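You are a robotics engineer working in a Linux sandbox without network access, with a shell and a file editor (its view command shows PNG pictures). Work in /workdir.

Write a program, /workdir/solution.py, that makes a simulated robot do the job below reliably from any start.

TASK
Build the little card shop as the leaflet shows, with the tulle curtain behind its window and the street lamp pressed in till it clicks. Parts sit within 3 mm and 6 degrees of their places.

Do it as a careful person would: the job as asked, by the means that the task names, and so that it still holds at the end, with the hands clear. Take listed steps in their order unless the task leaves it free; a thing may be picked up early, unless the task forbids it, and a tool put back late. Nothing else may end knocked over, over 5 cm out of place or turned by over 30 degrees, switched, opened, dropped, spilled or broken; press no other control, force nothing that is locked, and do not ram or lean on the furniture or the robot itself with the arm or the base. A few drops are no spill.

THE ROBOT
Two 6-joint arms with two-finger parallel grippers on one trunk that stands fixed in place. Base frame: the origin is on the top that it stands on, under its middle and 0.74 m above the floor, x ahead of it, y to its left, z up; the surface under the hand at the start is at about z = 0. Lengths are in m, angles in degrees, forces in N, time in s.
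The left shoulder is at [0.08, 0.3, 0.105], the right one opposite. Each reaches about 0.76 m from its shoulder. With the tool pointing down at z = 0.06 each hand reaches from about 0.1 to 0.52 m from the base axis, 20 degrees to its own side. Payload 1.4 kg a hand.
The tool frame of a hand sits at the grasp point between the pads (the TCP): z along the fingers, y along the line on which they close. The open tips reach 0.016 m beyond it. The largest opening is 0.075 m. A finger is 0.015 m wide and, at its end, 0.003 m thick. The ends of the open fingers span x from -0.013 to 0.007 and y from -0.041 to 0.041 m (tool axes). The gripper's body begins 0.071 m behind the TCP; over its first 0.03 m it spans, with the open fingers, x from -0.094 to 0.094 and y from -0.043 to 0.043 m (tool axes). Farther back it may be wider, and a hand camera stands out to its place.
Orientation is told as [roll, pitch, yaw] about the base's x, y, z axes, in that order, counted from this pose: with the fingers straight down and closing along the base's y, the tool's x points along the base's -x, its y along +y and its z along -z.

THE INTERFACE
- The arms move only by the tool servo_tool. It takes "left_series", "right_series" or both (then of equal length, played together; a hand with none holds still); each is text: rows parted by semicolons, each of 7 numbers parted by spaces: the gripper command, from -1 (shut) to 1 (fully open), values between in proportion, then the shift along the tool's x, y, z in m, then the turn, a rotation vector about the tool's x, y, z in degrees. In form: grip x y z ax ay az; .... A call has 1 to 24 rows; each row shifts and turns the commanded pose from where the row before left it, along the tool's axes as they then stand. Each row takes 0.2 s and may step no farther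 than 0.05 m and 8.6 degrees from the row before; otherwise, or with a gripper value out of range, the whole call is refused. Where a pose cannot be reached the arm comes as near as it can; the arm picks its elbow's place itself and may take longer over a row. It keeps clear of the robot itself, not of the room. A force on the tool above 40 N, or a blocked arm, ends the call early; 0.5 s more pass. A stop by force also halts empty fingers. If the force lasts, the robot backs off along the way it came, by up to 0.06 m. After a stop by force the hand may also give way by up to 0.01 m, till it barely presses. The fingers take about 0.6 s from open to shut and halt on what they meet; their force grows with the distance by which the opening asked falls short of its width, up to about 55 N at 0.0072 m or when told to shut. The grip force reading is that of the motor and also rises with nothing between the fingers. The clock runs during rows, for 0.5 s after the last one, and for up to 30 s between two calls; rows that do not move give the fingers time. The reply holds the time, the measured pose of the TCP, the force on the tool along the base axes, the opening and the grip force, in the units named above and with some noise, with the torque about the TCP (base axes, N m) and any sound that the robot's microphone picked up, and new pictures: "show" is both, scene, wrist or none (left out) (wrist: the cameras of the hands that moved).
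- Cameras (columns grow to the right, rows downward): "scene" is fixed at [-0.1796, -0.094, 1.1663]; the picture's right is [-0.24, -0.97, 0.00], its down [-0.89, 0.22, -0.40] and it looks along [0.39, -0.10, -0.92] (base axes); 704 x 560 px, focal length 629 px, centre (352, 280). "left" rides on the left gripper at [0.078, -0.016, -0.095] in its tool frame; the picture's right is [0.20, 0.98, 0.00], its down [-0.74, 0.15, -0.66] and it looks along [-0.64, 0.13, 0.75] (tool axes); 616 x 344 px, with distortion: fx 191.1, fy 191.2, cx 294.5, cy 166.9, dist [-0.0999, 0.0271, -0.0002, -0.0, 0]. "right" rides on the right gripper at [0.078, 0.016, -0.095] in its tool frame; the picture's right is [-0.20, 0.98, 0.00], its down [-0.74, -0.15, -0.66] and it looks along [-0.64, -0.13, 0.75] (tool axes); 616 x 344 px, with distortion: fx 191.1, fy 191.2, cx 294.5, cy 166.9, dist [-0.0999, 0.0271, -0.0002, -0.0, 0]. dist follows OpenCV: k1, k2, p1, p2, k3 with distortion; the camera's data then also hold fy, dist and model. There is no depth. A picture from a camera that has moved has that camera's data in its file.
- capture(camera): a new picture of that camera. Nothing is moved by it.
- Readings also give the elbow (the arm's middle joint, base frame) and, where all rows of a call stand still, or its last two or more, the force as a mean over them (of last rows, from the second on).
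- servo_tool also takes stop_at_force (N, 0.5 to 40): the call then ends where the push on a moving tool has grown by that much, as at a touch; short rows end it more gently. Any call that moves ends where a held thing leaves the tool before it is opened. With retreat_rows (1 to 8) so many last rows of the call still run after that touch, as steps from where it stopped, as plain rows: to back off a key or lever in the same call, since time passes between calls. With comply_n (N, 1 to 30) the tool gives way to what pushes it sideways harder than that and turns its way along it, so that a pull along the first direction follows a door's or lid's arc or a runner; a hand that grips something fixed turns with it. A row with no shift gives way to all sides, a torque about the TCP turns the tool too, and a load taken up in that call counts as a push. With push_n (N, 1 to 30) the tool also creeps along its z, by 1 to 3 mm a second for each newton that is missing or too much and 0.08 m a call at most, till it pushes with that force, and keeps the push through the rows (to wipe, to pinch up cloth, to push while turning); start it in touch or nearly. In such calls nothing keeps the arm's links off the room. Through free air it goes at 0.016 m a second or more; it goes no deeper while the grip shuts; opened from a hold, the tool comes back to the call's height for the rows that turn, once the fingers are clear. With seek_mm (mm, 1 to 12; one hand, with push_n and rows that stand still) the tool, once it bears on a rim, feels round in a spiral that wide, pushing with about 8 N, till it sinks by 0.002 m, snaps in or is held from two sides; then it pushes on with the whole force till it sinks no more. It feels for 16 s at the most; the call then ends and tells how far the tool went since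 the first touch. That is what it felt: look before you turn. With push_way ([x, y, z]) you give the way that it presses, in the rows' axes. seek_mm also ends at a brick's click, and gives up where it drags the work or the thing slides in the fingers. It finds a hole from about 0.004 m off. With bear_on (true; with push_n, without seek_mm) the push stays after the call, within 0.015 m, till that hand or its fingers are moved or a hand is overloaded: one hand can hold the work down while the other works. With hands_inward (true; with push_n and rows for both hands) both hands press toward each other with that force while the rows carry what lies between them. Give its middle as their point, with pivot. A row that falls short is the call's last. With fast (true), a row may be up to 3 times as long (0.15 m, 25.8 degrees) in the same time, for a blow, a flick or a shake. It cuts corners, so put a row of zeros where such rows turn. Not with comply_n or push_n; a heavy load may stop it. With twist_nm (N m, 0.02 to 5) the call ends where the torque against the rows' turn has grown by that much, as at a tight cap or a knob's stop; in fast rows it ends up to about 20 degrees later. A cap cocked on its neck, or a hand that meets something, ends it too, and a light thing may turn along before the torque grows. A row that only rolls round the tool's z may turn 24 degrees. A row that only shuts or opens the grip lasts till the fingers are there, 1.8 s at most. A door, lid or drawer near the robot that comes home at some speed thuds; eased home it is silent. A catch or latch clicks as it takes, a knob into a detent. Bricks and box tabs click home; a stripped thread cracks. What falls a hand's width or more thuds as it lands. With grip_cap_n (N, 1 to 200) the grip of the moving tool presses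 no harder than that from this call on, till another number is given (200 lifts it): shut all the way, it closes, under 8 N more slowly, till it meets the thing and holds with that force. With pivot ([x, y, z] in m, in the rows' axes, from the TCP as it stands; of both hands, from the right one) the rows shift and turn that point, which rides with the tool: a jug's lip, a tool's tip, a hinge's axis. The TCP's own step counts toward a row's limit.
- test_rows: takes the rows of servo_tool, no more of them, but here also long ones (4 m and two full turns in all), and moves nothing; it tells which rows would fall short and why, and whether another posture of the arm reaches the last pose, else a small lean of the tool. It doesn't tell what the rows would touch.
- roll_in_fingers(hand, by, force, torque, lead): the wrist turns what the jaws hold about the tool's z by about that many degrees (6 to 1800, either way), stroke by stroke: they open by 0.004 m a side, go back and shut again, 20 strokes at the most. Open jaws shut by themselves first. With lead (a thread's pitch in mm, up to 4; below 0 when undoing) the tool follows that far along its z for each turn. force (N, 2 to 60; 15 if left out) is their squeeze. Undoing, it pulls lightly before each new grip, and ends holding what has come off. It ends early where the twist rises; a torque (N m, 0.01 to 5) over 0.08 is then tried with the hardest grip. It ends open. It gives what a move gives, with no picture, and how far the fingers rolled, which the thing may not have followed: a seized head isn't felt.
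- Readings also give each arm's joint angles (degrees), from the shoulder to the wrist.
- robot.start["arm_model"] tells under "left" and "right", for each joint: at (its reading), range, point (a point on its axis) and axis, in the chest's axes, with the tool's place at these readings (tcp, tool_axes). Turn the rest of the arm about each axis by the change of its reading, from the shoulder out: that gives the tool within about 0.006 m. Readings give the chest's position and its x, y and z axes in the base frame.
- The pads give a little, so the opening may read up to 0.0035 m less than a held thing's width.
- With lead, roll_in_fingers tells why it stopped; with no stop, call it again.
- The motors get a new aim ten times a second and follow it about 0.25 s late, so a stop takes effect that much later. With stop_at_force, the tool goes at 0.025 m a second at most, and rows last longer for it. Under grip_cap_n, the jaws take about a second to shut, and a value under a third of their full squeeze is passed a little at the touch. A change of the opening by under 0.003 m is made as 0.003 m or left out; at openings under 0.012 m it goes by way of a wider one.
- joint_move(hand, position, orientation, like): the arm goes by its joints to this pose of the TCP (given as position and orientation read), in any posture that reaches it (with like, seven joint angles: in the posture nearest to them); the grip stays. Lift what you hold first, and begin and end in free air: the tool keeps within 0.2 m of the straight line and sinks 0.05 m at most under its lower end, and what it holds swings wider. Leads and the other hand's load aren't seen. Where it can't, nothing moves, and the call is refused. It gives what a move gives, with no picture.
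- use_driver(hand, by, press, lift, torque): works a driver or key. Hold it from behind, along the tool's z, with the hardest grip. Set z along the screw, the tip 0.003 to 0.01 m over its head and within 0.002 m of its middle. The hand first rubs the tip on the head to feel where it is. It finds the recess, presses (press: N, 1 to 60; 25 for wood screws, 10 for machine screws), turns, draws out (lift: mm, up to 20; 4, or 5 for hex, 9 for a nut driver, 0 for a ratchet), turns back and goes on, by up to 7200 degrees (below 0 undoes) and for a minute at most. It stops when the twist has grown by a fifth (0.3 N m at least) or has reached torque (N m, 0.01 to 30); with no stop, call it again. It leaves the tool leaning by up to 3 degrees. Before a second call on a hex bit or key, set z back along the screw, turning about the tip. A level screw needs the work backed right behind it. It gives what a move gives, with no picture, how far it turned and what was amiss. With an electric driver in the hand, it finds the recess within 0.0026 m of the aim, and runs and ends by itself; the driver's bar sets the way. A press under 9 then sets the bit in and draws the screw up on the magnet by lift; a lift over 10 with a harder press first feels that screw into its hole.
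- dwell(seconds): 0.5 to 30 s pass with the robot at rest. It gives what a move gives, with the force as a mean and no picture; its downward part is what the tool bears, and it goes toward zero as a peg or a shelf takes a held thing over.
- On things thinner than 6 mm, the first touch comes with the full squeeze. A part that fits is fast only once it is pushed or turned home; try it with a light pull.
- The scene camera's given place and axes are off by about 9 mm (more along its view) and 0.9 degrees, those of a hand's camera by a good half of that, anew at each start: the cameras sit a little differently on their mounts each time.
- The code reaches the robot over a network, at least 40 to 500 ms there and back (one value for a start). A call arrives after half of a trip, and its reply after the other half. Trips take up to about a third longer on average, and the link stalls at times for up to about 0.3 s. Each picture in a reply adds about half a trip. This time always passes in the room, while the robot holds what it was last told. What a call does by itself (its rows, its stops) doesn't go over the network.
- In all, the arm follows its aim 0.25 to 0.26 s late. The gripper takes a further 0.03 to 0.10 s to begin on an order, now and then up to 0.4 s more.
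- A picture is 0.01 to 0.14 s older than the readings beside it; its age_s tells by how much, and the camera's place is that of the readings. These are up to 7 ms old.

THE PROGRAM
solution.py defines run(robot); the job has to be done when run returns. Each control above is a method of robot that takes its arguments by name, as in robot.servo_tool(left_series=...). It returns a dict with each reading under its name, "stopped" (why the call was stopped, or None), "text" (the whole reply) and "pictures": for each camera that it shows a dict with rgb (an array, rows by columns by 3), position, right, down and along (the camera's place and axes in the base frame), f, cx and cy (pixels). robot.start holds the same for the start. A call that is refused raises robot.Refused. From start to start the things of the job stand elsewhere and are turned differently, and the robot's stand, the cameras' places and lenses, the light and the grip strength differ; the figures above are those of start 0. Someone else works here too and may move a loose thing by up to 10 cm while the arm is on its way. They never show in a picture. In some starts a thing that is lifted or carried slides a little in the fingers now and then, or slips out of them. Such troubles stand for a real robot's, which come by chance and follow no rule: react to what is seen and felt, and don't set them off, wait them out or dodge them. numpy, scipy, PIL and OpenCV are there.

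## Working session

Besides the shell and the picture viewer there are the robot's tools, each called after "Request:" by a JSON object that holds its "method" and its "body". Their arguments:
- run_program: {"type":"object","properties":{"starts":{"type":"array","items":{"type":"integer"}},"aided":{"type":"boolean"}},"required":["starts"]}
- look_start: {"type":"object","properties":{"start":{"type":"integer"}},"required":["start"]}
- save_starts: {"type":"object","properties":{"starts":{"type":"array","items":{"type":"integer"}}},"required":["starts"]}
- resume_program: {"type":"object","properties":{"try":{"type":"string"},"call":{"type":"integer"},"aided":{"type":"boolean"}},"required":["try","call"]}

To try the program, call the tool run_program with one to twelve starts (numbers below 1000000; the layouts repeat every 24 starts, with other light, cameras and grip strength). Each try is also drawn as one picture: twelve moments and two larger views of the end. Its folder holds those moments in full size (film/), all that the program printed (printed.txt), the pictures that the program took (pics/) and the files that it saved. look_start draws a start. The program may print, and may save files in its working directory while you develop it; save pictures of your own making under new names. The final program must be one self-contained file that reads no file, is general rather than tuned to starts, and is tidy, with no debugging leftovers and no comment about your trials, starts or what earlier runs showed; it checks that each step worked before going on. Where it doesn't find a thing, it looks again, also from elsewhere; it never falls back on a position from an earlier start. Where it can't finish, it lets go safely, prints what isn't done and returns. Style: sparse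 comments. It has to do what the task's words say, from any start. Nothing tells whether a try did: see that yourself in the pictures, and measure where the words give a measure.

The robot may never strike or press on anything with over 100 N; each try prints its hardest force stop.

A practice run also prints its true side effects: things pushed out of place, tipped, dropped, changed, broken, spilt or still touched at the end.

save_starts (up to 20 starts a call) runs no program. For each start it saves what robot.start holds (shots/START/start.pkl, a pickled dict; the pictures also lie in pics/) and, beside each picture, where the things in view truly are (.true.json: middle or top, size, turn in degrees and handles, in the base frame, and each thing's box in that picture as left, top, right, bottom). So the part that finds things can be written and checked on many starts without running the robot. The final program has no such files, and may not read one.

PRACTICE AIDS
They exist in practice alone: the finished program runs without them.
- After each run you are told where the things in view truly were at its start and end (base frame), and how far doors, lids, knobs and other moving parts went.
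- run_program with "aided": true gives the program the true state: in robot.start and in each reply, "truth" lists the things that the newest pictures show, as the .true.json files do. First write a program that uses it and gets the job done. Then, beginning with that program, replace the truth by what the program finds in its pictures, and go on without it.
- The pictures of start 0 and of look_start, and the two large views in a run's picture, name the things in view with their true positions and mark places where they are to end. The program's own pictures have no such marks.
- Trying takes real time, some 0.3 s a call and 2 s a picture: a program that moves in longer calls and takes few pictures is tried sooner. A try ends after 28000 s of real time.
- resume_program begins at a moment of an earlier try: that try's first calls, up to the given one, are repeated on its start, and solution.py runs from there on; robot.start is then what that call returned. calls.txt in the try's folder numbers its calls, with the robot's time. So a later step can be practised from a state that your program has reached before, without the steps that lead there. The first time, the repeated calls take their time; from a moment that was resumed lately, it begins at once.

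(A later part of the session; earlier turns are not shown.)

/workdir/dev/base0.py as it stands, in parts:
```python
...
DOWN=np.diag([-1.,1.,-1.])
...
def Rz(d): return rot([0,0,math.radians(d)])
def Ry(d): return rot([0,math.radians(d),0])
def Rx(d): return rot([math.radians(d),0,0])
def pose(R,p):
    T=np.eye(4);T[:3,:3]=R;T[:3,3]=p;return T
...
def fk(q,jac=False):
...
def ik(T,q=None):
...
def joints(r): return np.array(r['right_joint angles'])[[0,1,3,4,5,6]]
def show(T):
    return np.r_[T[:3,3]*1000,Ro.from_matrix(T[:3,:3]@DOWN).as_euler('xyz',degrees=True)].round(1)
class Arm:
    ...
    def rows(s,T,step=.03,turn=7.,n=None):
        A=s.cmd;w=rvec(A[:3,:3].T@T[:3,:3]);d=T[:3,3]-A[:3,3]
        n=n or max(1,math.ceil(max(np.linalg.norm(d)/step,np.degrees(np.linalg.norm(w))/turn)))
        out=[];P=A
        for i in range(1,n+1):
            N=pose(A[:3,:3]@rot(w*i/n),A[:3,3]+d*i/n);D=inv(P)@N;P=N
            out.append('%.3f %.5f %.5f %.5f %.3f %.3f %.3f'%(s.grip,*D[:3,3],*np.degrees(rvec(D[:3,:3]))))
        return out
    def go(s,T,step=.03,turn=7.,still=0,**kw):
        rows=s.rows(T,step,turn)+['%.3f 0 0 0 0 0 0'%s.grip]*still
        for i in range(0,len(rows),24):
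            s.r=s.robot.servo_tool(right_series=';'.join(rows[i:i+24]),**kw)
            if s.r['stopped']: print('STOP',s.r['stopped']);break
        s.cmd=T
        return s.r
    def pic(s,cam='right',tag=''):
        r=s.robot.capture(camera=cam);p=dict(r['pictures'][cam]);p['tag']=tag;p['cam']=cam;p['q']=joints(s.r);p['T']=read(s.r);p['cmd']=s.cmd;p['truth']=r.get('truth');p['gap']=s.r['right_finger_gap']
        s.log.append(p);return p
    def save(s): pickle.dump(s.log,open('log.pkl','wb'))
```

View /workdir/v/a.jpg

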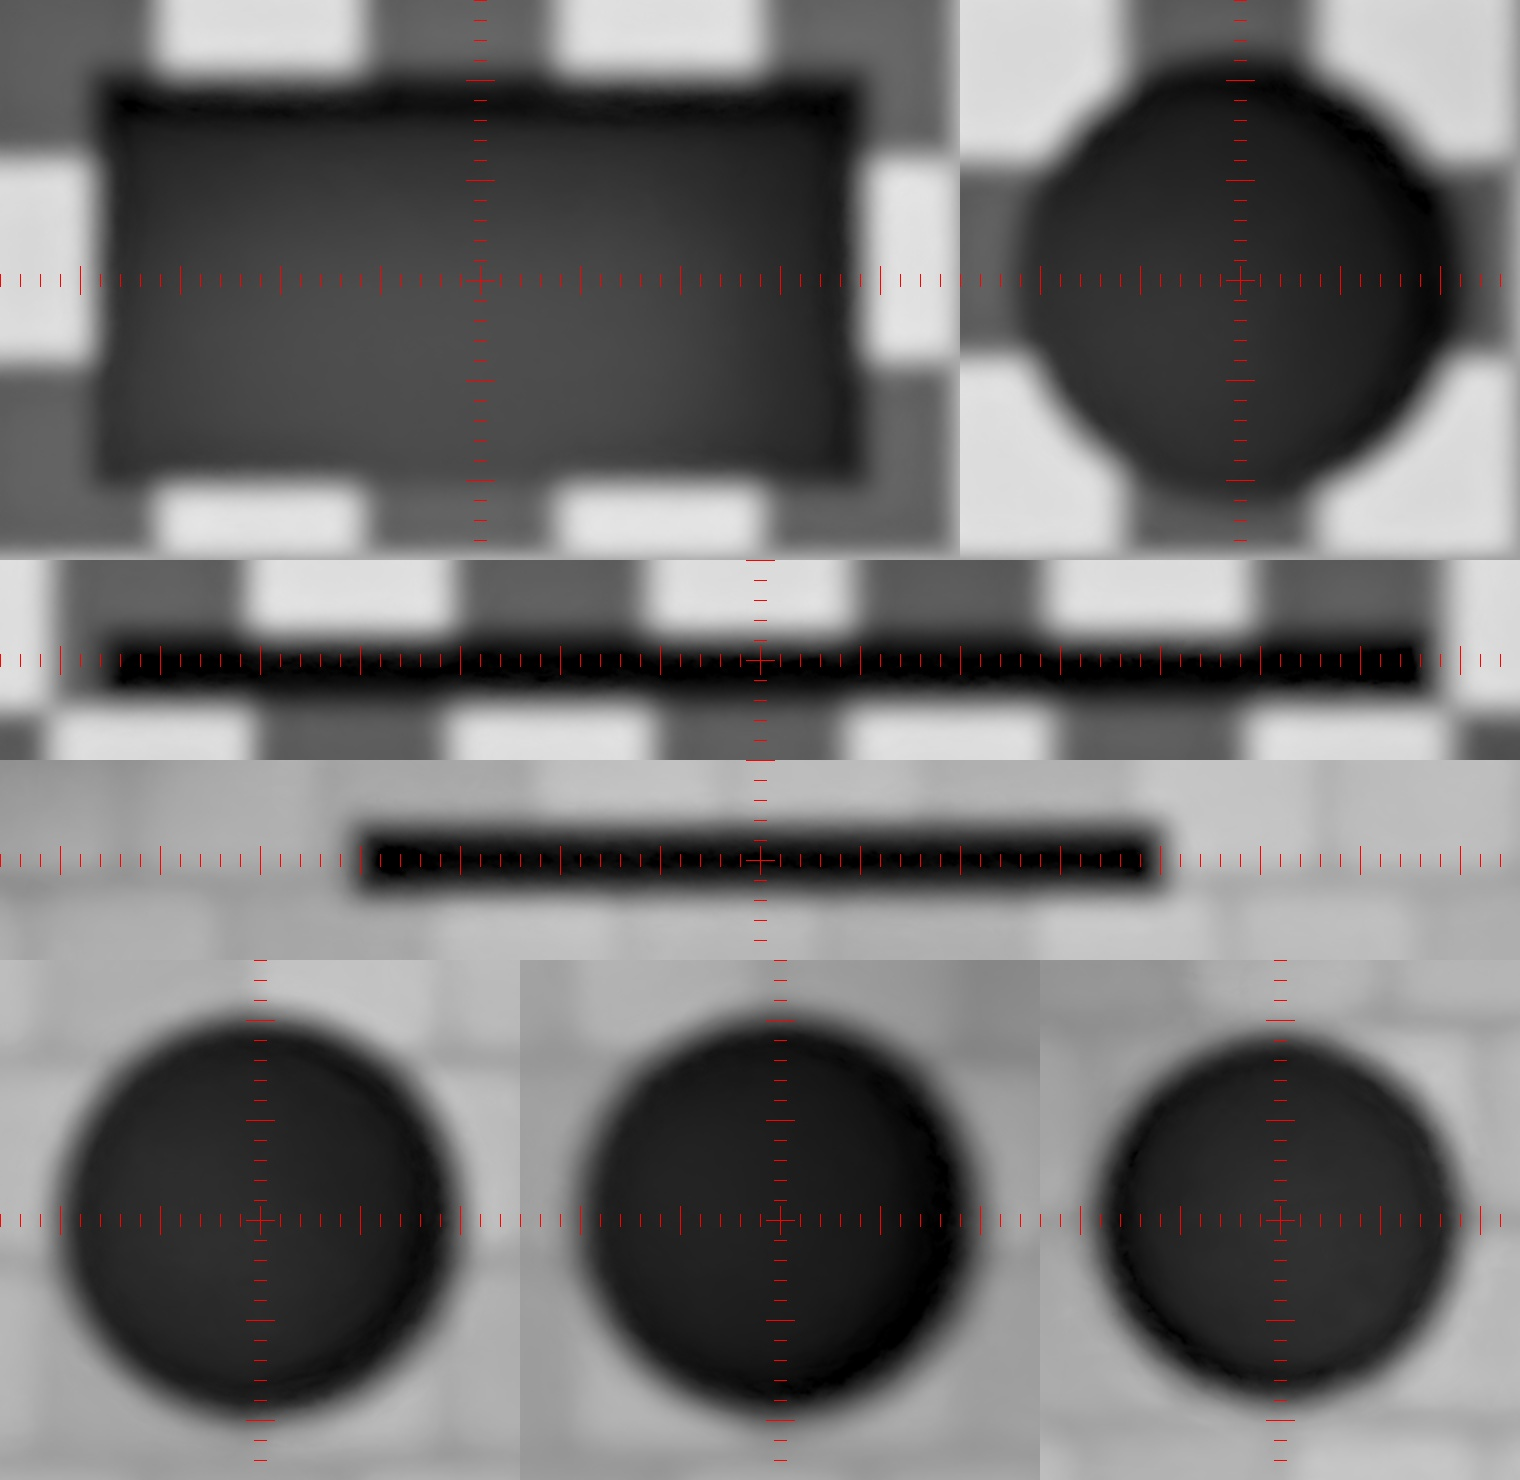

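```bash
cd /workdir; cat > dev/e5.py <<'E'
def run(robot):
    a=Arm(robot);rng=np.random.default_rng(2)
    def jgo(T,tag=None):
        q,m=ik(T,joints(a.r))
        if m<0: print('unreachable',show(T),q);return False
        qa=ik(a.cmd,joints(a.r))[0];k=int(np.abs(q-qa).max()/6)+1;rows=[]
        for i in range(1,k+1):
            P=fk(qa+(q-qa)*i/k);rows+=a.rows(P,.04,8);a.cmd=P
        for i in range(0,len(rows),24): a.r=robot.servo_tool(right_series=';'.join(rows[i:i+24]))
        if a.r['stopped']: print(a.r['stopped'])
        if tag: a.pic(tag=tag)
        return True
    def at(x,y,z,pitch,yaw=0,roll=0,tag=None): return jgo(pose(Rz(yaw)@Ry(-pitch)@Rx(roll)@DOWN,[x,y,z]),tag)
    for g in [1,.6,.2,-.2,-.6,-1]:
        a.grip=g;a.go(a.cmd,still=4);a.pic(tag='grip')
    at(.36,-.38,.15,5)
    for x,y,z,p,yaw,roll in [(.31,-.41,.14,0,0,0),(.3,-.37,.14,-5,60,0),(.28,-.36,.15,0,80,10),(.33,-.4,.17,10,20,-15),(.33,-.43,.15,5,-30,15),(.28,-.46,.14,-5,-80,0),(.25,-.46,.14,-10,-120,0),(.3,-.43,.19,10,-50,0),(.27,-.41,.14,-10,-20,-10)]:
        at(x,y,z,p,yaw,roll,'cal')
    a.grip=-1
    tr={t['name']:np.array(t['centre']) for t in robot.start['truth']}
    def near(name,az,el,d,side=1,tag=None):
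        c=tr[name];u=Rz(az)@np.array([math.cos(math.radians(el)),0,-math.sin(math.radians(el))])
        R=Rz(az+side*28)@Ry(-(90-el-40+12))@DOWN;cam=c-u*d;T=pose(R,cam-R@[.078,.016,-.095])
        up=pose(R,[T[0,3],T[1,3],.14]);print(name,show(T))
        if T[2,3]<.026 or ik(T,joints(a.r))[1]<0 or ik(up,joints(a.r))[1]<0: print('skip');return
        jgo(up);a.go(T,step=.015);a.pic(tag=name);a.go(up)
    near('little shop counter',-120,25,.085,-1)
    near('little shop counter',-60,30,.085,1)
    near('brick chimney',-110,25,.085,-1)
    near('little street lamp',-100,15,.10,-1)
    near('little dress form',-100,15,.10,-1)
    near('little dress form',-60,20,.10,1)
    near('little rose pot',-20,25,.08,1)
    near('lattice roof',-60,30,.15,-1)
    near('lattice roof',-40,35,.14,-1)
    at(.3,-.5,.16,10,-30)
    at(.36,-.25,.16,10,30)
    at(.40,-.15,.15,10,100,0,'back')
    at(.33,-.10,.15,0,130,0,'back')
    at(.27,-.10,.15,0,140,0,'back')
    at(.30,-.10,.16,3,30)
    r=robot.joint_move(hand='left',position=[.3,.13,.17],orientation=[0,-35,-90]);print(r['text'])
    for yaw,g in [(0,1),(0,-1),(90,1),(90,-1),(-60,-1)]:
        a.grip=g;at(.30,-.06,.16,0,yaw);a.go(a.cmd,still=4);a.pic('left','hand');a.pic('scene','hand')
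    T=fk([30,15,76,89.5,90,30]);a.go(T);print(a.r['text'])
    print(robot.test_rows(right_series='1 0 0 -0.03 0 0 0;1 0.2 0 0 0 0 0;1 0 0 0 0 0 170'))
    a.save()
E
cat dev/base0.py dev/e5.py > solution.py
```

```text
(no output)
```

Request:
{"method": "run_program", "body": {"starts": [7], "aided": true}}

```text
start 7: the program ran to its end; ended at 97 s after 77 calls; force stops 0; side effects: none; picture: runs/008_start7/film.png
truly, at the start (base frame, m): shop plinth middle [0.277, -0.409, 0.051], turned -91.0 degrees; striped rear wall middle [0.441, -0.2, 0.048], turned -90.0 degrees; short side wall middle [0.273, -0.24, 0.048], turned -90.0 degrees; short side wall middle [0.329, -0.16, 0.048], turned -90.0 degrees; shop front wall middle [0.385, -0.2, 0.048], turned -90.0 degrees; tulle curtain middle [0.217, -0.24, 0.045], turned -90.0 degrees; arched gate middle [0.215, -0.15, 0.04], turned -90.0 degrees; little dress form middle [0.254, -0.595, 0.035], turned 125.0 degrees; little shop counter middle [0.142, -0.502, 0.017], turned -58.0 degrees; little rose pot middle [0.352, -0.561, 0.016], turned -112.0 degrees; little rose pot middle [0.399, -0.486, 0.016], turned -54.0 degrees; lattice roof middle [0.365, -0.708, 0.023], turned -90.0 degrees; roof sign middle [0.271, -0.155, 0.024], turned -90.0 degrees; brick chimney middle [0.058, -0.53, 0.017], turned 61.0 degrees; little street lamp middle [0.219, -0.68, 0.038], turned 113.0 degrees; blue house page middle [0.37, 0.245, 0.005], turned -92.0 degrees
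truly, at the end (base frame, m): shop plinth middle [0.275, -0.41, 0.051], turned -92.0 degrees; striped rear wall middle [0.441, -0.2, 0.048], turned -90.0 degrees; short side wall middle [0.273, -0.24, 0.048], turned -90.0 degrees; short side wall middle [0.329, -0.16, 0.048], turned -90.0 degrees; shop front wall middle [0.385, -0.2, 0.048], turned -90.0 degrees; tulle curtain middle [0.217, -0.24, 0.045], turned -90.0 degrees; arched gate middle [0.215, -0.15, 0.04], turned -90.0 degrees; little dress form middle [0.254, -0.595, 0.035], turned 125.0 degrees; little shop counter middle [0.142, -0.502, 0.017], turned -58.0 degrees; little rose pot middle [0.352, -0.561, 0.016], turned -112.0 degrees; little rose pot middle [0.399, -0.486, 0.016], turned -54.0 degrees; lattice roof middle [0.365, -0.708, 0.023], turned -90.0 degrees; roof sign middle [0.271, -0.155, 0.024], turned -90.0 degrees; brick chimney middle [0.058, -0.53, 0.017], turned 61.0 degrees; little street lamp middle [0.219, -0.68, 0.038], turned 113.0 degrees; brass thumb nut middle [0.27, 0.08, 0.006], turned 90.0 degrees
d 0.0 degrees; no clear posture reaches the last pose from here; it does with the tool turned by [15.0, -1.0, 0.0] degrees about the base axes)', 'truth': [{'name': 'shop plinth', 'centre': [0.275, -0.41, 0.051], 'size': [0.2, 0.16, 0.101], 'yaw': -92.0, 'tilt': 0, 'foot_top_z': [0.0, 0.101]}, {'name': 'striped rear wall', 'centre': [0.441, -0.2, 0.048], 'size': [0.137, 0.003, 0.084], 'yaw': -90.0, 'tilt': 2, 'foot_top_z': [0.006, 0.09]}, {'name': 'short side wall', 'centre': [0.273, -0.24, 0.048], 'size': [0.077, 0.003, 0.084], 'yaw': -90.0, 'tilt': 2, 'foot_top_z': [0.006, 0.09]}, {'name': 'short side wall', 'centre': [0.329, -0.16, 0.048], 'size': [0.077, 0.003, 0.084], 'yaw':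 -90.0, 'tilt': 2, 'foot_top_z': [0.006, 0.09]}, {'name': 'shop front wall', 'centre': [0.385, -0.2, 0.048], 'size': [0.137, 0.003, 0.084], 'yaw': -90.0, 'tilt': 2, 'foot_top_z': [0.006, 0.09]}, {'name': 'tulle curtain', 'centre': [0.217, -0.24, 0.045], 'size': [0.066, 0.003, 0.078], 'yaw': -90.0, 'tilt': 2, 'foot_top_z': [0.006, 0.084]}, {'name': 'arched gate', 'centre': [0.215, -0.15, 0.04], 'size': [0.04, 0.003, 0.068], 'yaw': -90.0, 'tilt': 0, 'foot_top_z': [0.006, 0.074]}, {'name': 'little dress form', 'centre': [0.254, -0.595, 0.035], 'size': [0.026, 0.026, 0.07], 'yaw': 125.0, 'tilt': 0, 'foot_top_z': [0.0, 0.07]}, {'name': 'little shop counter', 'centre': [0.142, -0.502, 0.017], 'size': [0.038, 0.02, 0.034], 'yaw': -58.0, 'tilt': 0, 'foot_top_z': [0.0, 0.034]}, {'name': 'little rose pot', 'centre': [0.352, -0.561, 0.016], 'size': [0.023, 0.023, 0.032], 'yaw': -112.0, 'tilt': 0, 'foot_top_z': [0.0, 0.032]}, {'name': 'little rose pot', 'centre': [0.399, -0.486, 0.016], 'size': [0.023, 0.023, 0.032], 'yaw': -54.0, 'tilt': 0, 'foot_top_z': [0.0, 0.032]}, {'name': 'lattice roof', 'centre': [0.365, -0.708, 0.023], 'size': [0.17, 0.11, 0.046], 'yaw': -90.0, 'tilt': 0, 'foot_top_z': [0.0, 0.046]}, {'name': 'roof sign', 'centre': [0.271, -0.155, 0.024], 'size': [0.056, 0.003, 0.036], 'yaw': -90.0, 'tilt': 0, 'foot_top_z': [0.006, 0.042]}, {'name': 'brick chimney', 'centre': [0.058, -0.53, 0.017], 'size': [0.018, 0.018, 0.034], 'yaw': 61.0, 'tilt': 0, 'foot_top_z': [0.0, 0.034]}, {'name': 'little street lamp', 'centre': [0.219, -0.68, 0.038], 'size': [0.018, 0.018, 0.076], 'yaw': 113.0, 'tilt': 0, 'foot_top_z': [0.0, 0.076]}, {'name': 'brass thumb nut', 'centre': [0.27, 0.08, 0.006], 'size': [0.022, 0.022, 0.012], 'yaw': 90.0, 'tilt': 0, 'foot_top_z': [0.0, 0.012]}], 'pictures':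 {}}
```

```bash
cd /workdir; ls; ls runs; cat dev/base0.py; cut -c1-300 runs/008_start7/printed.txt | head -60
```

```text
dev
kin0.py
pics
runs
shots
solution.py
start0
t1.py
t2.py
t3.py
t4.py
t5.py
t6.py
t7.py
t8.py
t9.py
v
003_start8
004_start2
005_start2
006_start19
006_start2
006_start7
007_start7
007_start9
008_start7
import math, time, pickle
import numpy as np, cv2
from scipy.spatial.transform import Rotation as Ro
np.set_printoptions(precision=4,suppress=True,linewidth=170)
DOWN=np.diag([-1.,1.,-1.])
def rot(v): return cv2.Rodrigues(np.asarray(v,float))[0]
def rvec(R): return Ro.from_matrix(R).as_rotvec()
def Rz(d): return rot([0,0,math.radians(d)])
def Ry(d): return rot([0,math.radians(d),0])
def Rx(d): return rot([math.radians(d),0,0])
def pose(R,p):
    T=np.eye(4);T[:3,:3]=R;T[:3,3]=p;return T
def inv(T): return pose(T[:3,:3].T,-T[:3,:3].T@T[:3,3])
JP=np.array([[.06,-.3,0],[.08,-.3,.105],[.08,-.3,.369],[.325,-.3,.429],[.3645,-.3,.355],[.325,-.3,.3198]])
JA=np.array([[0,0,1],[0,1,0],[0,1,0],[0,1,0],[-1,0,0],[0,0,-1.]])
Q0=np.array([0,0,90,90,90,0.]);T0=pose(DOWN,[.281,-.3,.1887])
LO=np.array([-148,-88,2,-88,2,-118.]);HI=np.array([173,118,175,88,178,118.])
def fk(q,jac=False):
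    T=np.eye(4);ps=[];ax=[]
    for j in range(6):
        ps.append(T[:3,:3]@JP[j]+T[:3,3]);ax.append(T[:3,:3]@JA[j])
        R=rot(JA[j]*math.radians(q[j]-Q0[j]));T=T@pose(R,JP[j]-R@JP[j])
    T=T@T0
    if not jac: return T
    ps=np.array(ps);ax=np.array(ax)
    return T,np.vstack([np.cross(ax,T[:3,3]-ps).T,ax.T])
def ik(T,q=None):
    if q is None:
        a=math.degrees(math.atan2(T[1,3]+.3,T[0,3]-.06));q=np.array([a,15,90,70,90,0.])
    q=np.array(q,float)
    for i in range(60):
        F,J=fk(q,True);e=np.r_[T[:3,3]-F[:3,3],rvec(T[:3,:3]@F[:3,:3].T)]
        if np.abs(e).max()<1e-6: break
        d=np.degrees(np.linalg.solve(J.T@J+1e-6*np.eye(6),J.T@e));q+=d*min(1,20/np.abs(d).max())
    return q,(min((q-LO).min(),(HI-q).min()) if np.abs(e).max()<1e-4 else -99)
def read(r):
    o=r['right_orientation'];return pose(Rz(o[2])@Ry(o[1])@Rx(o[0])@DOWN,r['right_position'])
def joints(r): return np.array(r['right_joint angles'])[[0,1,3,4,5,6]]
def show(T):
    return np.r_[T[:3,3]*1000,Ro.from_matrix(T[:3,:3]@DOWN).as_euler('xyz',degrees=True)].round(1)
class Arm:
    def __init__(s,robot):
        s.robot=robot;s.r=robot.start;s.cmd=read(s.r);s.grip=1.;s.log=[]
    def rows(s,T,step=.03,turn=7.,n=None):
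        A=s.cmd;w=rvec(A[:3,:3].T@T[:3,:3]);d=T[:3,3]-A[:3,3]
        n=n or max(1,math.ceil(max(np.linalg.norm(d)/step,np.degrees(np.linalg.norm(w))/turn)))
        out=[];P=A
        for i in range(1,n+1):
            N=pose(A[:3,:3]@rot(w*i/n),A[:3,3]+d*i/n);D=inv(P)@N;P=N
            out.append('%.3f %.5f %.5f %.5f %.3f %.3f %.3f'%(s.grip,*D[:3,3],*np.degrees(rvec(D[:3,:3]))))
        return out
    def go(s,T,step=.03,turn=7.,still=0,**kw):
        rows=s.rows(T,step,turn)+['%.3f 0 0 0 0 0 0'%s.grip]*still
        for i in range(0,len(rows),24):
            s.r=s.robot.servo_tool(right_series=';'.join(rows[i:i+24]),**kw)
            if s.r['stopped']: print('STOP',s.r['stopped']);break
        s.cmd=T
        return s.r
    def pic(s,cam='right',tag=''):
        r=s.robot.capture(camera=cam);p=dict(r['pictures'][cam]);p['tag']=tag;p['cam']=cam;p['q']=joints(s.r);p['T']=read(s.r);p['cmd']=s.cmd;p['truth']=r.get('truth');p['gap']=s.r['right_finger_gap']
        s.log.append(p);return p
    def save(s): pickle.dump(s.log,open('log.pkl','wb'))
unreachable [ 280. -360.  150.   10.    0.   80.] [ -4.8399  -0.3962 100.1412  90.2152  89.1051 -84.9178]
little shop counter [  70.7 -485.    24.     0.   -37.  -148. ]
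skip
little shop counter [ 195.5 -513.5   20.3    0.   -32.   -32. ]
skip
brick chimney [ -15.1 -525.7   24.    -0.   -37.  -138. ]
skip
little street lamp [ 147.6 -671.7   56.1    0.   -47.  -128. ]
little dress form [ 182.6 -586.7   53.1    0.   -47.  -128. ]
little dress form [ 301.6 -591.6   50.8    0.   -42.   -32. ]
little rose pot [ 451.4 -460.4   20.9   -0.   -37.     8. ]
skip
lattice roof [ 288.1 -712.5   58.8    0.   -32.   -88. ]
lattice roof [ 304.5 -744.7   54.1    0.   -27.   -68. ]
t: 78.9
left_position: [0.3013, 0.1316, 0.1704]
left_orientation: [-0.4, -34.8, -89.2]
left_ft_force: [2.7, 0.7, 1.8]
left_wrist_torque: [-0.02, 0.06, 0.01]
left_finger_gap: 0.0751
left_grip_force: 0.0
left_joint angles: [24.5, -5.5, 0.0, 101.2, 68.1, 58.8, -60.3]
left_elbow: [0.0548, 0.302, 0.368]
right_position: [0.2981, -0.0995, 0.1605]
right_orientation: [0.3, -3.0, 30.5]
right_ft_force: [-0.7, -1.0, -0.7]
right_wrist_torque: [0.01, 0.01, 0.01]
right_finger_gap: 0.0
right_grip_force: 45.9
right_joint angles: [39.0, 16.2, 0.0, 77.5, 83.3, 90.1, 8.4]
right_elbow: [0.1331, -0.2409, 0.359]
chest position: [0.0001, -0.0001, 0.1052]
chest axes: [[1.0, 0.0, 0.0], [0.0, 1.0, 0.0], [0.0, 0.0, 1.0]]
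unreachable [300. -60. 160.   0.   0.   0.] [40.2002 23.4978 68.0892 88.4131 90.     40.2002]
unreachable [300. -60. 160.   0.   0.   0.] [40.2002 23.4978 68.0892 88.4131 90.     40.2002]
unreachable [300. -60. 160.   0.   0.  90.] [ 49.7999  23.4976  68.0897  88.4128  90.     -40.2001]
unreachable [300. -60. 160.   0.   0.  90.] [ 49.7999  23.4976  68.0896  88.4128  90.     -40.2001]
t: 96.5
left_position: [0.3008, 0.1307, 0.1702]
left_orientation: [-0.3, -34.8, -89.4]
left_ft_force: [2.6, -0.7, 0.8]
left_wrist_torque: [0.04, 0.0, 0.05]
left_finger_gap: 0.0751
left_grip_force: 0.0
left_joint angles: [24.6, -5.5, 0.0, 101.2, 68.0, 58.8, -60.3]
left_elbow: [0.0548, 0.302, 0.368]
right_position: [0.302, -0.1175, 0.1686]
right_orientation: [-0.2, 0.1, -13.4]
right_ft_force: [-0.7, 0.2, -1.0]
right_wrist_torque: [-0.02, -0.01, -0.02]
right_finger_gap: 0.0
right_grip_force: 45.6
right_joint angles: [31.2, 14.5, 0.0, 78.2, 87.5, 90.0, 44.7]
right_elbow: [0.1339, -0.255, 0.361]
right hand out of reach, approached as far as the arm can: row 8 (row 8: joint 4 at its end (1 is at the shoulder); short by 0.009 m and 7.0 degrees)
right joints allow a turn about the tool's z of: [70.0, -20.0]
chest position: [0.0001, -0.0001, 0.1052]
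chest axes: [[1.0, 0.0, 0.0], [0.0, 1.0, 0.0], [0.0, 0.0, 1.0]]
{'stopped': None, 'text': 'right hand would fall short: row 1, 2, 3 (row 1: joint 4 at its end (1 is at the shoulder); short by 0.029 m and 0.0 degrees; no clear posture reaches the last pose from here; it does with the tool turned by [15.0, -1.0, 0.0] degrees about the base axes)', 'right hand woul
```

```bash
cd /workdir; cat dev/cam0.py; cat dev/sheet.py; cat dev/e5.py
```

```text
import sys;sys.path.insert(0,'/workdir/dev')
from base0 import *
from sheet import sheet
from scipy.optimize import least_squares
from scipy.ndimage import map_coordinates
def camT(p):
    R=np.array([p['right'],p['down'],p['along']]).T;U,_,V=np.linalg.svd(R);return pose(U@V,p['position'])
def proj(p,X):
    X=np.asarray(X,float);z=np.maximum(X[...,2],1e-4);x=X[...,0]/z;y=X[...,1]/z
    if 'dist' in p:
        k1,k2,p1,p2,k3=p['dist'];r=x*x+y*y;g=1+r*(k1+r*(k2+r*k3))
        x,y=x*g+2*p1*x*y+p2*(r+2*x*x),y*g+p1*(r+2*y*y)+2*p2*x*y
    return np.stack([p['f']*x+p['cx'],p.get('fy',p['f'])*y+p['cy']],-1)
def ap(T,X): return np.asarray(X)@T[:3,:3].T+T[:3,3]
def dT(v): return pose(rot(v[3:6]),v[:3])
def samp(im,uv): return map_coordinates(im,[uv[...,1],uv[...,0]],order=1,mode='nearest')
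def rect(p,T,x0,x1,y0,y1,res,z=0):
    X,Y=np.meshgrid(np.arange(x0,x1,res)+res/2,np.arange(y1,y0,-res)-res/2)
    uv=proj(p,ap(T,np.stack([X,Y,X*0+z],-1))).astype(np.float32)
    return cv2.remap(np.ascontiguousarray(p['rgb'][...,::-1]),uv[...,0],uv[...,1],cv2.INTER_CUBIC)
GX,GY=np.meshgrid(np.arange(-9,10),np.arange(-1,8))
COR=np.stack([GX.ravel()*.01,GY.ravel()*.01,GX.ravel()*0.],-1);SGN=-(-1.)**((GX+GY).ravel())
def gray(p): return p['rgb'].astype(np.float32).mean(2)
def corners(p,T,g=None,it=6,rad=.004):
    g=gray(p) if g is None else g
    d=np.array([[a,b,0] for a in np.linspace(-1,1,7) for b in np.linspace(0,1,4) if b>0 or a>0])*rad
    Xc=ap(T,COR);uv0=proj(p,Xc)
    D=(proj(p,ap(T,COR[:,None]+d))-proj(p,ap(T,COR[:,None]-d)))/2
    gy,gx=np.gradient(g);uv=uv0.copy()
    for i in range(it):
        a=uv[:,None]+D;b=uv[:,None]-D
        r=samp(g,a)-samp(g,b);J=np.stack([samp(gx,a)-samp(gx,b),samp(gy,a)-samp(gy,b)],-1)
        H=np.einsum('nki,nkj->nij',J,J)+1e-1*np.eye(2)
        uv-=np.clip(np.linalg.solve(H,np.einsum('nki,nk->ni',J,r)[...,None])[...,0],-1,1)
    va=samp(g,uv[:,None]+D);vb=samp(g,uv[:,None]-D);v=np.hstack([va,vb]);v-=v.mean(1,keepdims=True)
    m=np.tile(np.tanh(d[:,0]/.0015)*np.tanh(d[:,1]/.0015),2)
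    c=(v@m)/np.linalg.norm(m)/(np.linalg.norm(v,axis=1)+5)*SGN
    asym=np.linalg.norm(va-vb,axis=1)/(np.linalg.norm(v,axis=1)+5)
    h,w=g.shape;ins=(uv[:,0]>4)&(uv[:,0]<w-5)&(uv[:,1]>4)&(uv[:,1]<h-5)&(Xc[:,2]>.02)
    return uv,c*ins,asym
def fitchk(p,T,n=4):
    for i in range(n):
        uv,c,asym=corners(p,T);ok=(c>.8)&(asym<.25)
        if ok.sum()<8: return T,ok,uv,9
        r=least_squares(lambda v:(proj(p,ap(T@dT(v),COR[ok]))-uv[ok]).ravel(),np.zeros(6),loss='cauchy',f_scale=.5 if i else 2,x_scale=[.01]*3+[.1]*3)
        T=T@dT(r.x)
    return T,ok,uv,np.median(np.abs(r.fun))*1.48
from scipy.spatial import cKDTree
def unproj(p,uv):
    uv=np.asarray(uv,float);x0=(uv[...,0]-p['cx'])/p['f'];y0=(uv[...,1]-p['cy'])/p.get('fy',p['f']);x,y=x0,y0
    if 'dist' in p:
        k1,k2,p1,p2,k3=p['dist']
        for i in range(12):
            r=x*x+y*y;g=1+r*(k1+r*(k2+r*k3));x,y=(x0-2*p1*x*y-p2*(r+2*x*x))/g,(y0-p1*(r+2*y*y)-2*p2*x*y)/g
    return np.stack([x,y,np.ones_like(x)],-1)
def onplane(p,C,uv,z):
    d=unproj(p,uv)@C[:3,:3].T;s=(z-C[2,3])/np.minimum(d[...,2],-1e-3);return C[:3,3]+d*s[...,None]
def saddles(g):
    s=cv2.GaussianBlur(np.log(g+20),(0,0),1.3);gy,gx=np.gradient(s);gxy,gxx=np.gradient(gx);gyy=np.gradient(gy,axis=0)
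    R=gxy*gxy-gxx*gyy;y,x=np.nonzero((R==cv2.dilate(R,np.ones((5,5))))&(R>2e-4))
    k=(x>4)&(y>4)&(x<g.shape[1]-5)&(y<g.shape[0]-5);uv=np.c_[x,y][k].astype(float)
    a=np.linspace(0,np.pi,8,endpoint=False);D=2.8*np.c_[np.cos(a),np.sin(a)]
    for i in range(3):
        A=uv[:,None]+D;B=uv[:,None]-D;r=samp(s,A)-samp(s,B);J=np.stack([samp(gx,A)-samp(gx,B),samp(gy,A)-samp(gy,B)],-1)
        uv-=np.clip(np.linalg.solve(np.einsum('nki,nkj->nij',J,J)+1e-6*np.eye(2),np.einsum('nki,nk->ni',J,r)[...,None])[...,0],-1,1)
    A=samp(s,uv[:,None]+D);B=samp(s,uv[:,None]-D)
    return uv[np.abs(A-B).mean(1)<.4*(A+B).std(1)]
def top_class(x,y):
    c=np.where(y>-.02,((np.floor(x/.01)+np.floor(y/.01))%2==1)*1,2)
    for hx,hy,r in [(.026,.014,.0107),(.006,-.058,.01),(.046,-.058,.01),(-.08,-.06,.009)]: c=np.where(np.hypot(x-hx,y-hy)<r,3,c)
    for hx,hy,a,b in [(-.034,.034,.0188,.01),(.0255,-.0075,.0335,.0015),(-.038,-.039,.0205,.0015)]: c=np.where((abs(x-hx)<a)&(abs(y-hy)<b),3,c)
    return np.where((abs(x)>.1)|(abs(y)>.08),4,c)
def find_plinth(p,C,dbg=False):
    g=gray(p);uv=saddles(g);P=onplane(p,C,uv,.017)[:,:2];k=np.linalg.norm(P-C[:2,3],axis=1)<.4;uv=uv[k];P=P[k]
    if len(P)<12: return None
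    tree=cKDTree(P);d,nb=tree.query(P,5);V=P[nb[:,1:]]-P[:,None]
    z=(V[...,0]+1j*V[...,1])/.01;q=np.abs((z**4).mean(1))/(np.abs(z)**4).mean(1)-np.abs(z.mean(1))-np.abs(np.log(np.abs(z)+1e-6)).mean(1)
    n=unproj(p,uv)[:,:2];best=None
    for s in np.argsort(-q)[:3]:
        e=np.abs(z[s]).mean()*np.exp(1j*np.angle((z[s]**4).mean())/4)*.01
        w=((P-P[s])@[1,1j])/e;ij=np.c_[w.real,w.imag]
        for rad in [1.6,2.5,3.5,5,7,10,20]:
            I=np.round(ij);ok=(np.abs(ij-I).max(1)<.25)&(np.hypot(*I.T)<rad)
            if ok.sum()<6: break
            H=cv2.findHomography(n[ok],I[ok],cv2.RANSAC,.2)[0]
            if H is None: break
            ij=cv2.perspectiveTransform(n[None],H)[0]
        else:
            I=np.round(ij);ok=(np.abs(ij-I).max(1)<.12)&(np.hypot(*I.T)<20)
            if best is None or ok.sum()>best[0].sum(): best=ok,I,e,s
    if best is None or best[0].sum()<12: return None
    ok,I,e,s=best
    T=inv(C)@pose(Rz(np.degrees(np.angle(e))),[*P[s],.017]);X=np.c_[I[ok]*.01,np.zeros(ok.sum())]
    r=least_squares(lambda v:(proj(p,ap(T@dT(v),X))-uv[ok]).ravel(),np.zeros(6),loss='cauchy',f_scale=1,x_scale=[.01]*3+[.1]*3);T=T@dT(r.x)
    a=(np.arange(-24,24)+.5)*.01;XX,YY=np.meshgrid(a,a);Xc=ap(T,np.stack([XX,YY,XX*0],-1));u=proj(p,Xc)
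    vis=(u[...,0]>0)&(u[...,0]<g.shape[1]-1)&(u[...,1]>0)&(u[...,1]<g.shape[0]-1)&(Xc[...,2]>.02)
    col=np.stack([samp(cv2.GaussianBlur(p['rgb'][...,c].astype(np.float32),(0,0),.8),u) for c in range(3)],-1)+3
    i=I[ok].astype(int)+24;i=i[(i>0).all(1)&(i<48).all(1)]
    quad=np.stack([col[i[:,1]-b,i[:,0]-a_] for a_ in (0,1) for b in (0,1)],1);o=np.argsort(quad.sum(2),1)
    white=np.median(quad[np.arange(len(i)),o[:,2]],0);dark=np.median(quad[np.arange(len(i)),o[:,1]],0)
    L=np.log(col/white);v=L.mean(2)/np.log(dark/white).mean();yel=L[...,0]-L[...,2]
    ga=lambda x,m,s:np.exp(-.5*((x-m)/s)**2)/s
    lik=np.stack([ga(v,1,.25)*ga(yel,-.1,.12),ga(v,0.05,.22)*ga(yel,0,.06),ga(v,.2,.22)*ga(yel,-.06,.06),ga(v,1.5,.4)*ga(yel,0,.2),ga(v,.3,.3)*ga(yel,.25,.1)])
    lik=np.log(lik+1.5)*vis
    tx,ty=np.meshgrid((np.arange(-12,12)+.5)*.01,(np.arange(-10,10)+.5)*.01);tc=top_class(tx,ty);res=[]
    base=lik.max(0)*.5
    for k in range(4):
        t=np.rot90(tc,-k)
        S=sum(cv2.matchTemplate((lik[c]-base).astype(np.float32),(t==c).astype(np.float32),cv2.TM_CCORR) for c in range(5))
        for f in np.argsort(-S.ravel())[:2]:
            y,x=np.unravel_index(f,S.shape);res.append((S[y,x],k,(x+t.shape[1]/2-24)*.01,(y+t.shape[0]/2-24)*.01))
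    res.sort(reverse=True)
    if dbg: print(ok.sum(),np.array(res[:3]).round(2).tolist())
    sc,k,x,y=res[0]
    return T@pose(Rz(90*k),[x,y,0]),sc-res[1][0]
import cv2,numpy as np,pickle,sys
def sheet(ims,cols,name='v/a.jpg',labels=None):
    ims=[np.ascontiguousarray(i) for i in ims]
    if labels is not None:
        for i,l in zip(ims,labels): cv2.putText(i,str(l),(4,16),0,.55,(0,255,255),1)
    while len(ims)%cols: ims.append(ims[0]*0)
    cv2.imwrite(name,np.vstack([np.hstack(ims[r:r+cols]) for r in range(0,len(ims),cols)]),[1,92])
if __name__=='__main__':
    L=pickle.load(open(sys.argv[1],'rb'));idx=eval(sys.argv[2]);cols=int(sys.argv[3])
    idx=[i for i in idx if i<len(L)]
    sheet([L[i]['rgb'][::-1,::-1,::-1] for i in idx],cols,sys.argv[4] if len(sys.argv)>4 else 'v/a.jpg',[f"{i} {L[i]['tag']}" for i in idx])
def run(robot):
    a=Arm(robot);rng=np.random.default_rng(2)
    def jgo(T,tag=None):
        q,m=ik(T,joints(a.r))
        if m<0: print('unreachable',show(T),q);return False
        qa=ik(a.cmd,joints(a.r))[0];k=int(np.abs(q-qa).max()/6)+1;rows=[]
        for i in range(1,k+1):
            P=fk(qa+(q-qa)*i/k);rows+=a.rows(P,.04,8);a.cmd=P
        for i in range(0,len(rows),24): a.r=robot.servo_tool(right_series=';'.join(rows[i:i+24]))
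        if a.r['stopped']: print(a.r['stopped'])
        if tag: a.pic(tag=tag)
        return True
    def at(x,y,z,pitch,yaw=0,roll=0,tag=None): return jgo(pose(Rz(yaw)@Ry(-pitch)@Rx(roll)@DOWN,[x,y,z]),tag)
    for g in [1,.6,.2,-.2,-.6,-1]:
        a.grip=g;a.go(a.cmd,still=4);a.pic(tag='grip')
    at(.36,-.38,.15,5)
    for x,y,z,p,yaw,roll in [(.31,-.41,.14,0,0,0),(.3,-.37,.14,-5,60,0),(.28,-.36,.15,0,80,10),(.33,-.4,.17,10,20,-15),(.33,-.43,.15,5,-30,15),(.28,-.46,.14,-5,-80,0),(.25,-.46,.14,-10,-120,0),(.3,-.43,.19,10,-50,0),(.27,-.41,.14,-10,-20,-10)]:
        at(x,y,z,p,yaw,roll,'cal')
    a.grip=-1
    tr={t['name']:np.array(t['centre']) for t in robot.start['truth']}
    def near(name,az,el,d,side=1,tag=None):
        c=tr[name];u=Rz(az)@np.array([math.cos(math.radians(el)),0,-math.sin(math.radians(el))])
        R=Rz(az+side*28)@Ry(-(90-el-40+12))@DOWN;cam=c-u*d;T=pose(R,cam-R@[.078,.016,-.095])
        up=pose(R,[T[0,3],T[1,3],.14]);print(name,show(T))
        if T[2,3]<.026 or ik(T,joints(a.r))[1]<0 or ik(up,joints(a.r))[1]<0: print('skip');return
        jgo(up);a.go(T,step=.015);a.pic(tag=name);a.go(up)
    near('little shop counter',-120,25,.085,-1)
    near('little shop counter',-60,30,.085,1)
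    near('brick chimney',-110,25,.085,-1)
    near('little street lamp',-100,15,.10,-1)
    near('little dress form',-100,15,.10,-1)
    near('little dress form',-60,20,.10,1)
    near('little rose pot',-20,25,.08,1)
    near('lattice roof',-60,30,.15,-1)
    near('lattice roof',-40,35,.14,-1)
    at(.3,-.5,.16,10,-30)
    at(.36,-.25,.16,10,30)
    at(.40,-.15,.15,10,100,0,'back')
    at(.33,-.10,.15,0,130,0,'back')
    at(.27,-.10,.15,0,140,0,'back')
    at(.30,-.10,.16,3,30)
    r=robot.joint_move(hand='left',position=[.3,.13,.17],orientation=[0,-35,-90]);print(r['text'])
    for yaw,g in [(0,1),(0,-1),(90,1),(90,-1),(-60,-1)]:
        a.grip=g;at(.30,-.06,.16,0,yaw);a.go(a.cmd,still=4);a.pic('left','hand');a.pic('scene','hand')
    T=fk([30,15,76,89.5,90,30]);a.go(T);print(a.r['text'])
    print(robot.test_rows(right_series='1 0 0 -0.03 0 0 0;1 0.2 0 0 0 0 0;1 0 0 0 0 0 170'))
    a.save()
```

```bash
cd /workdir; python -c "
import pickle
L=pickle.load(open('runs/008_start7/log.pkl','rb'))
for i,p in enumerate(L): print(i,p['tag'],p['cam'],p['rgb'].shape,p['gap'])
"; python dev/sheet.py runs/008_start7/log.pkl "range(0,6)" 2 v/a.jpg;  python dev/sheet.py runs/008_start7/log.pkl "range(15,23)" 2 v/b.jpg
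```

```text
0 grip right (344, 616, 3) 0.0751
1 grip right (344, 616, 3) 0.0599
2 grip right (344, 616, 3) 0.045
3 grip right (344, 616, 3) 0.0301
4 grip right (344, 616, 3) 0.0149
5 grip right (344, 616, 3) 0.0
6 cal right (344, 616, 3) 0.0
7 cal right (344, 616, 3) 0.0
8 cal right (344, 616, 3) 0.0
9 cal right (344, 616, 3) 0.0
10 cal right (344, 616, 3) 0.0
11 cal right (344, 616, 3) 0.0
12 cal right (344, 616, 3) 0.0
13 cal right (344, 616, 3) 0.0
14 little street lamp right (344, 616, 3) 0.0
15 little dress form right (344, 616, 3) 0.0
16 little dress form right (344, 616, 3) 0.0
17 lattice roof right (344, 616, 3) 0.0
18 lattice roof right (344, 616, 3) 0.0
19 back right (344, 616, 3) 0.0
20 back right (344, 616, 3) 0.0
21 back right (344, 616, 3) 0.0
22 hand left (344, 616, 3) 0.0751
23 hand scene (560, 704, 3) 0.0751
24 hand left (344, 616, 3) 0.0
25 hand scene (560, 704, 3) 0.0
26 hand left (344, 616, 3) 0.0751
27 hand scene (560, 704, 3) 0.0751
28 hand left (344, 616, 3) 0.0
29 hand scene (560, 704, 3) 0.0
30 hand left (344, 616, 3) 0.0
31 hand scene (560, 704, 3) 0.0
```

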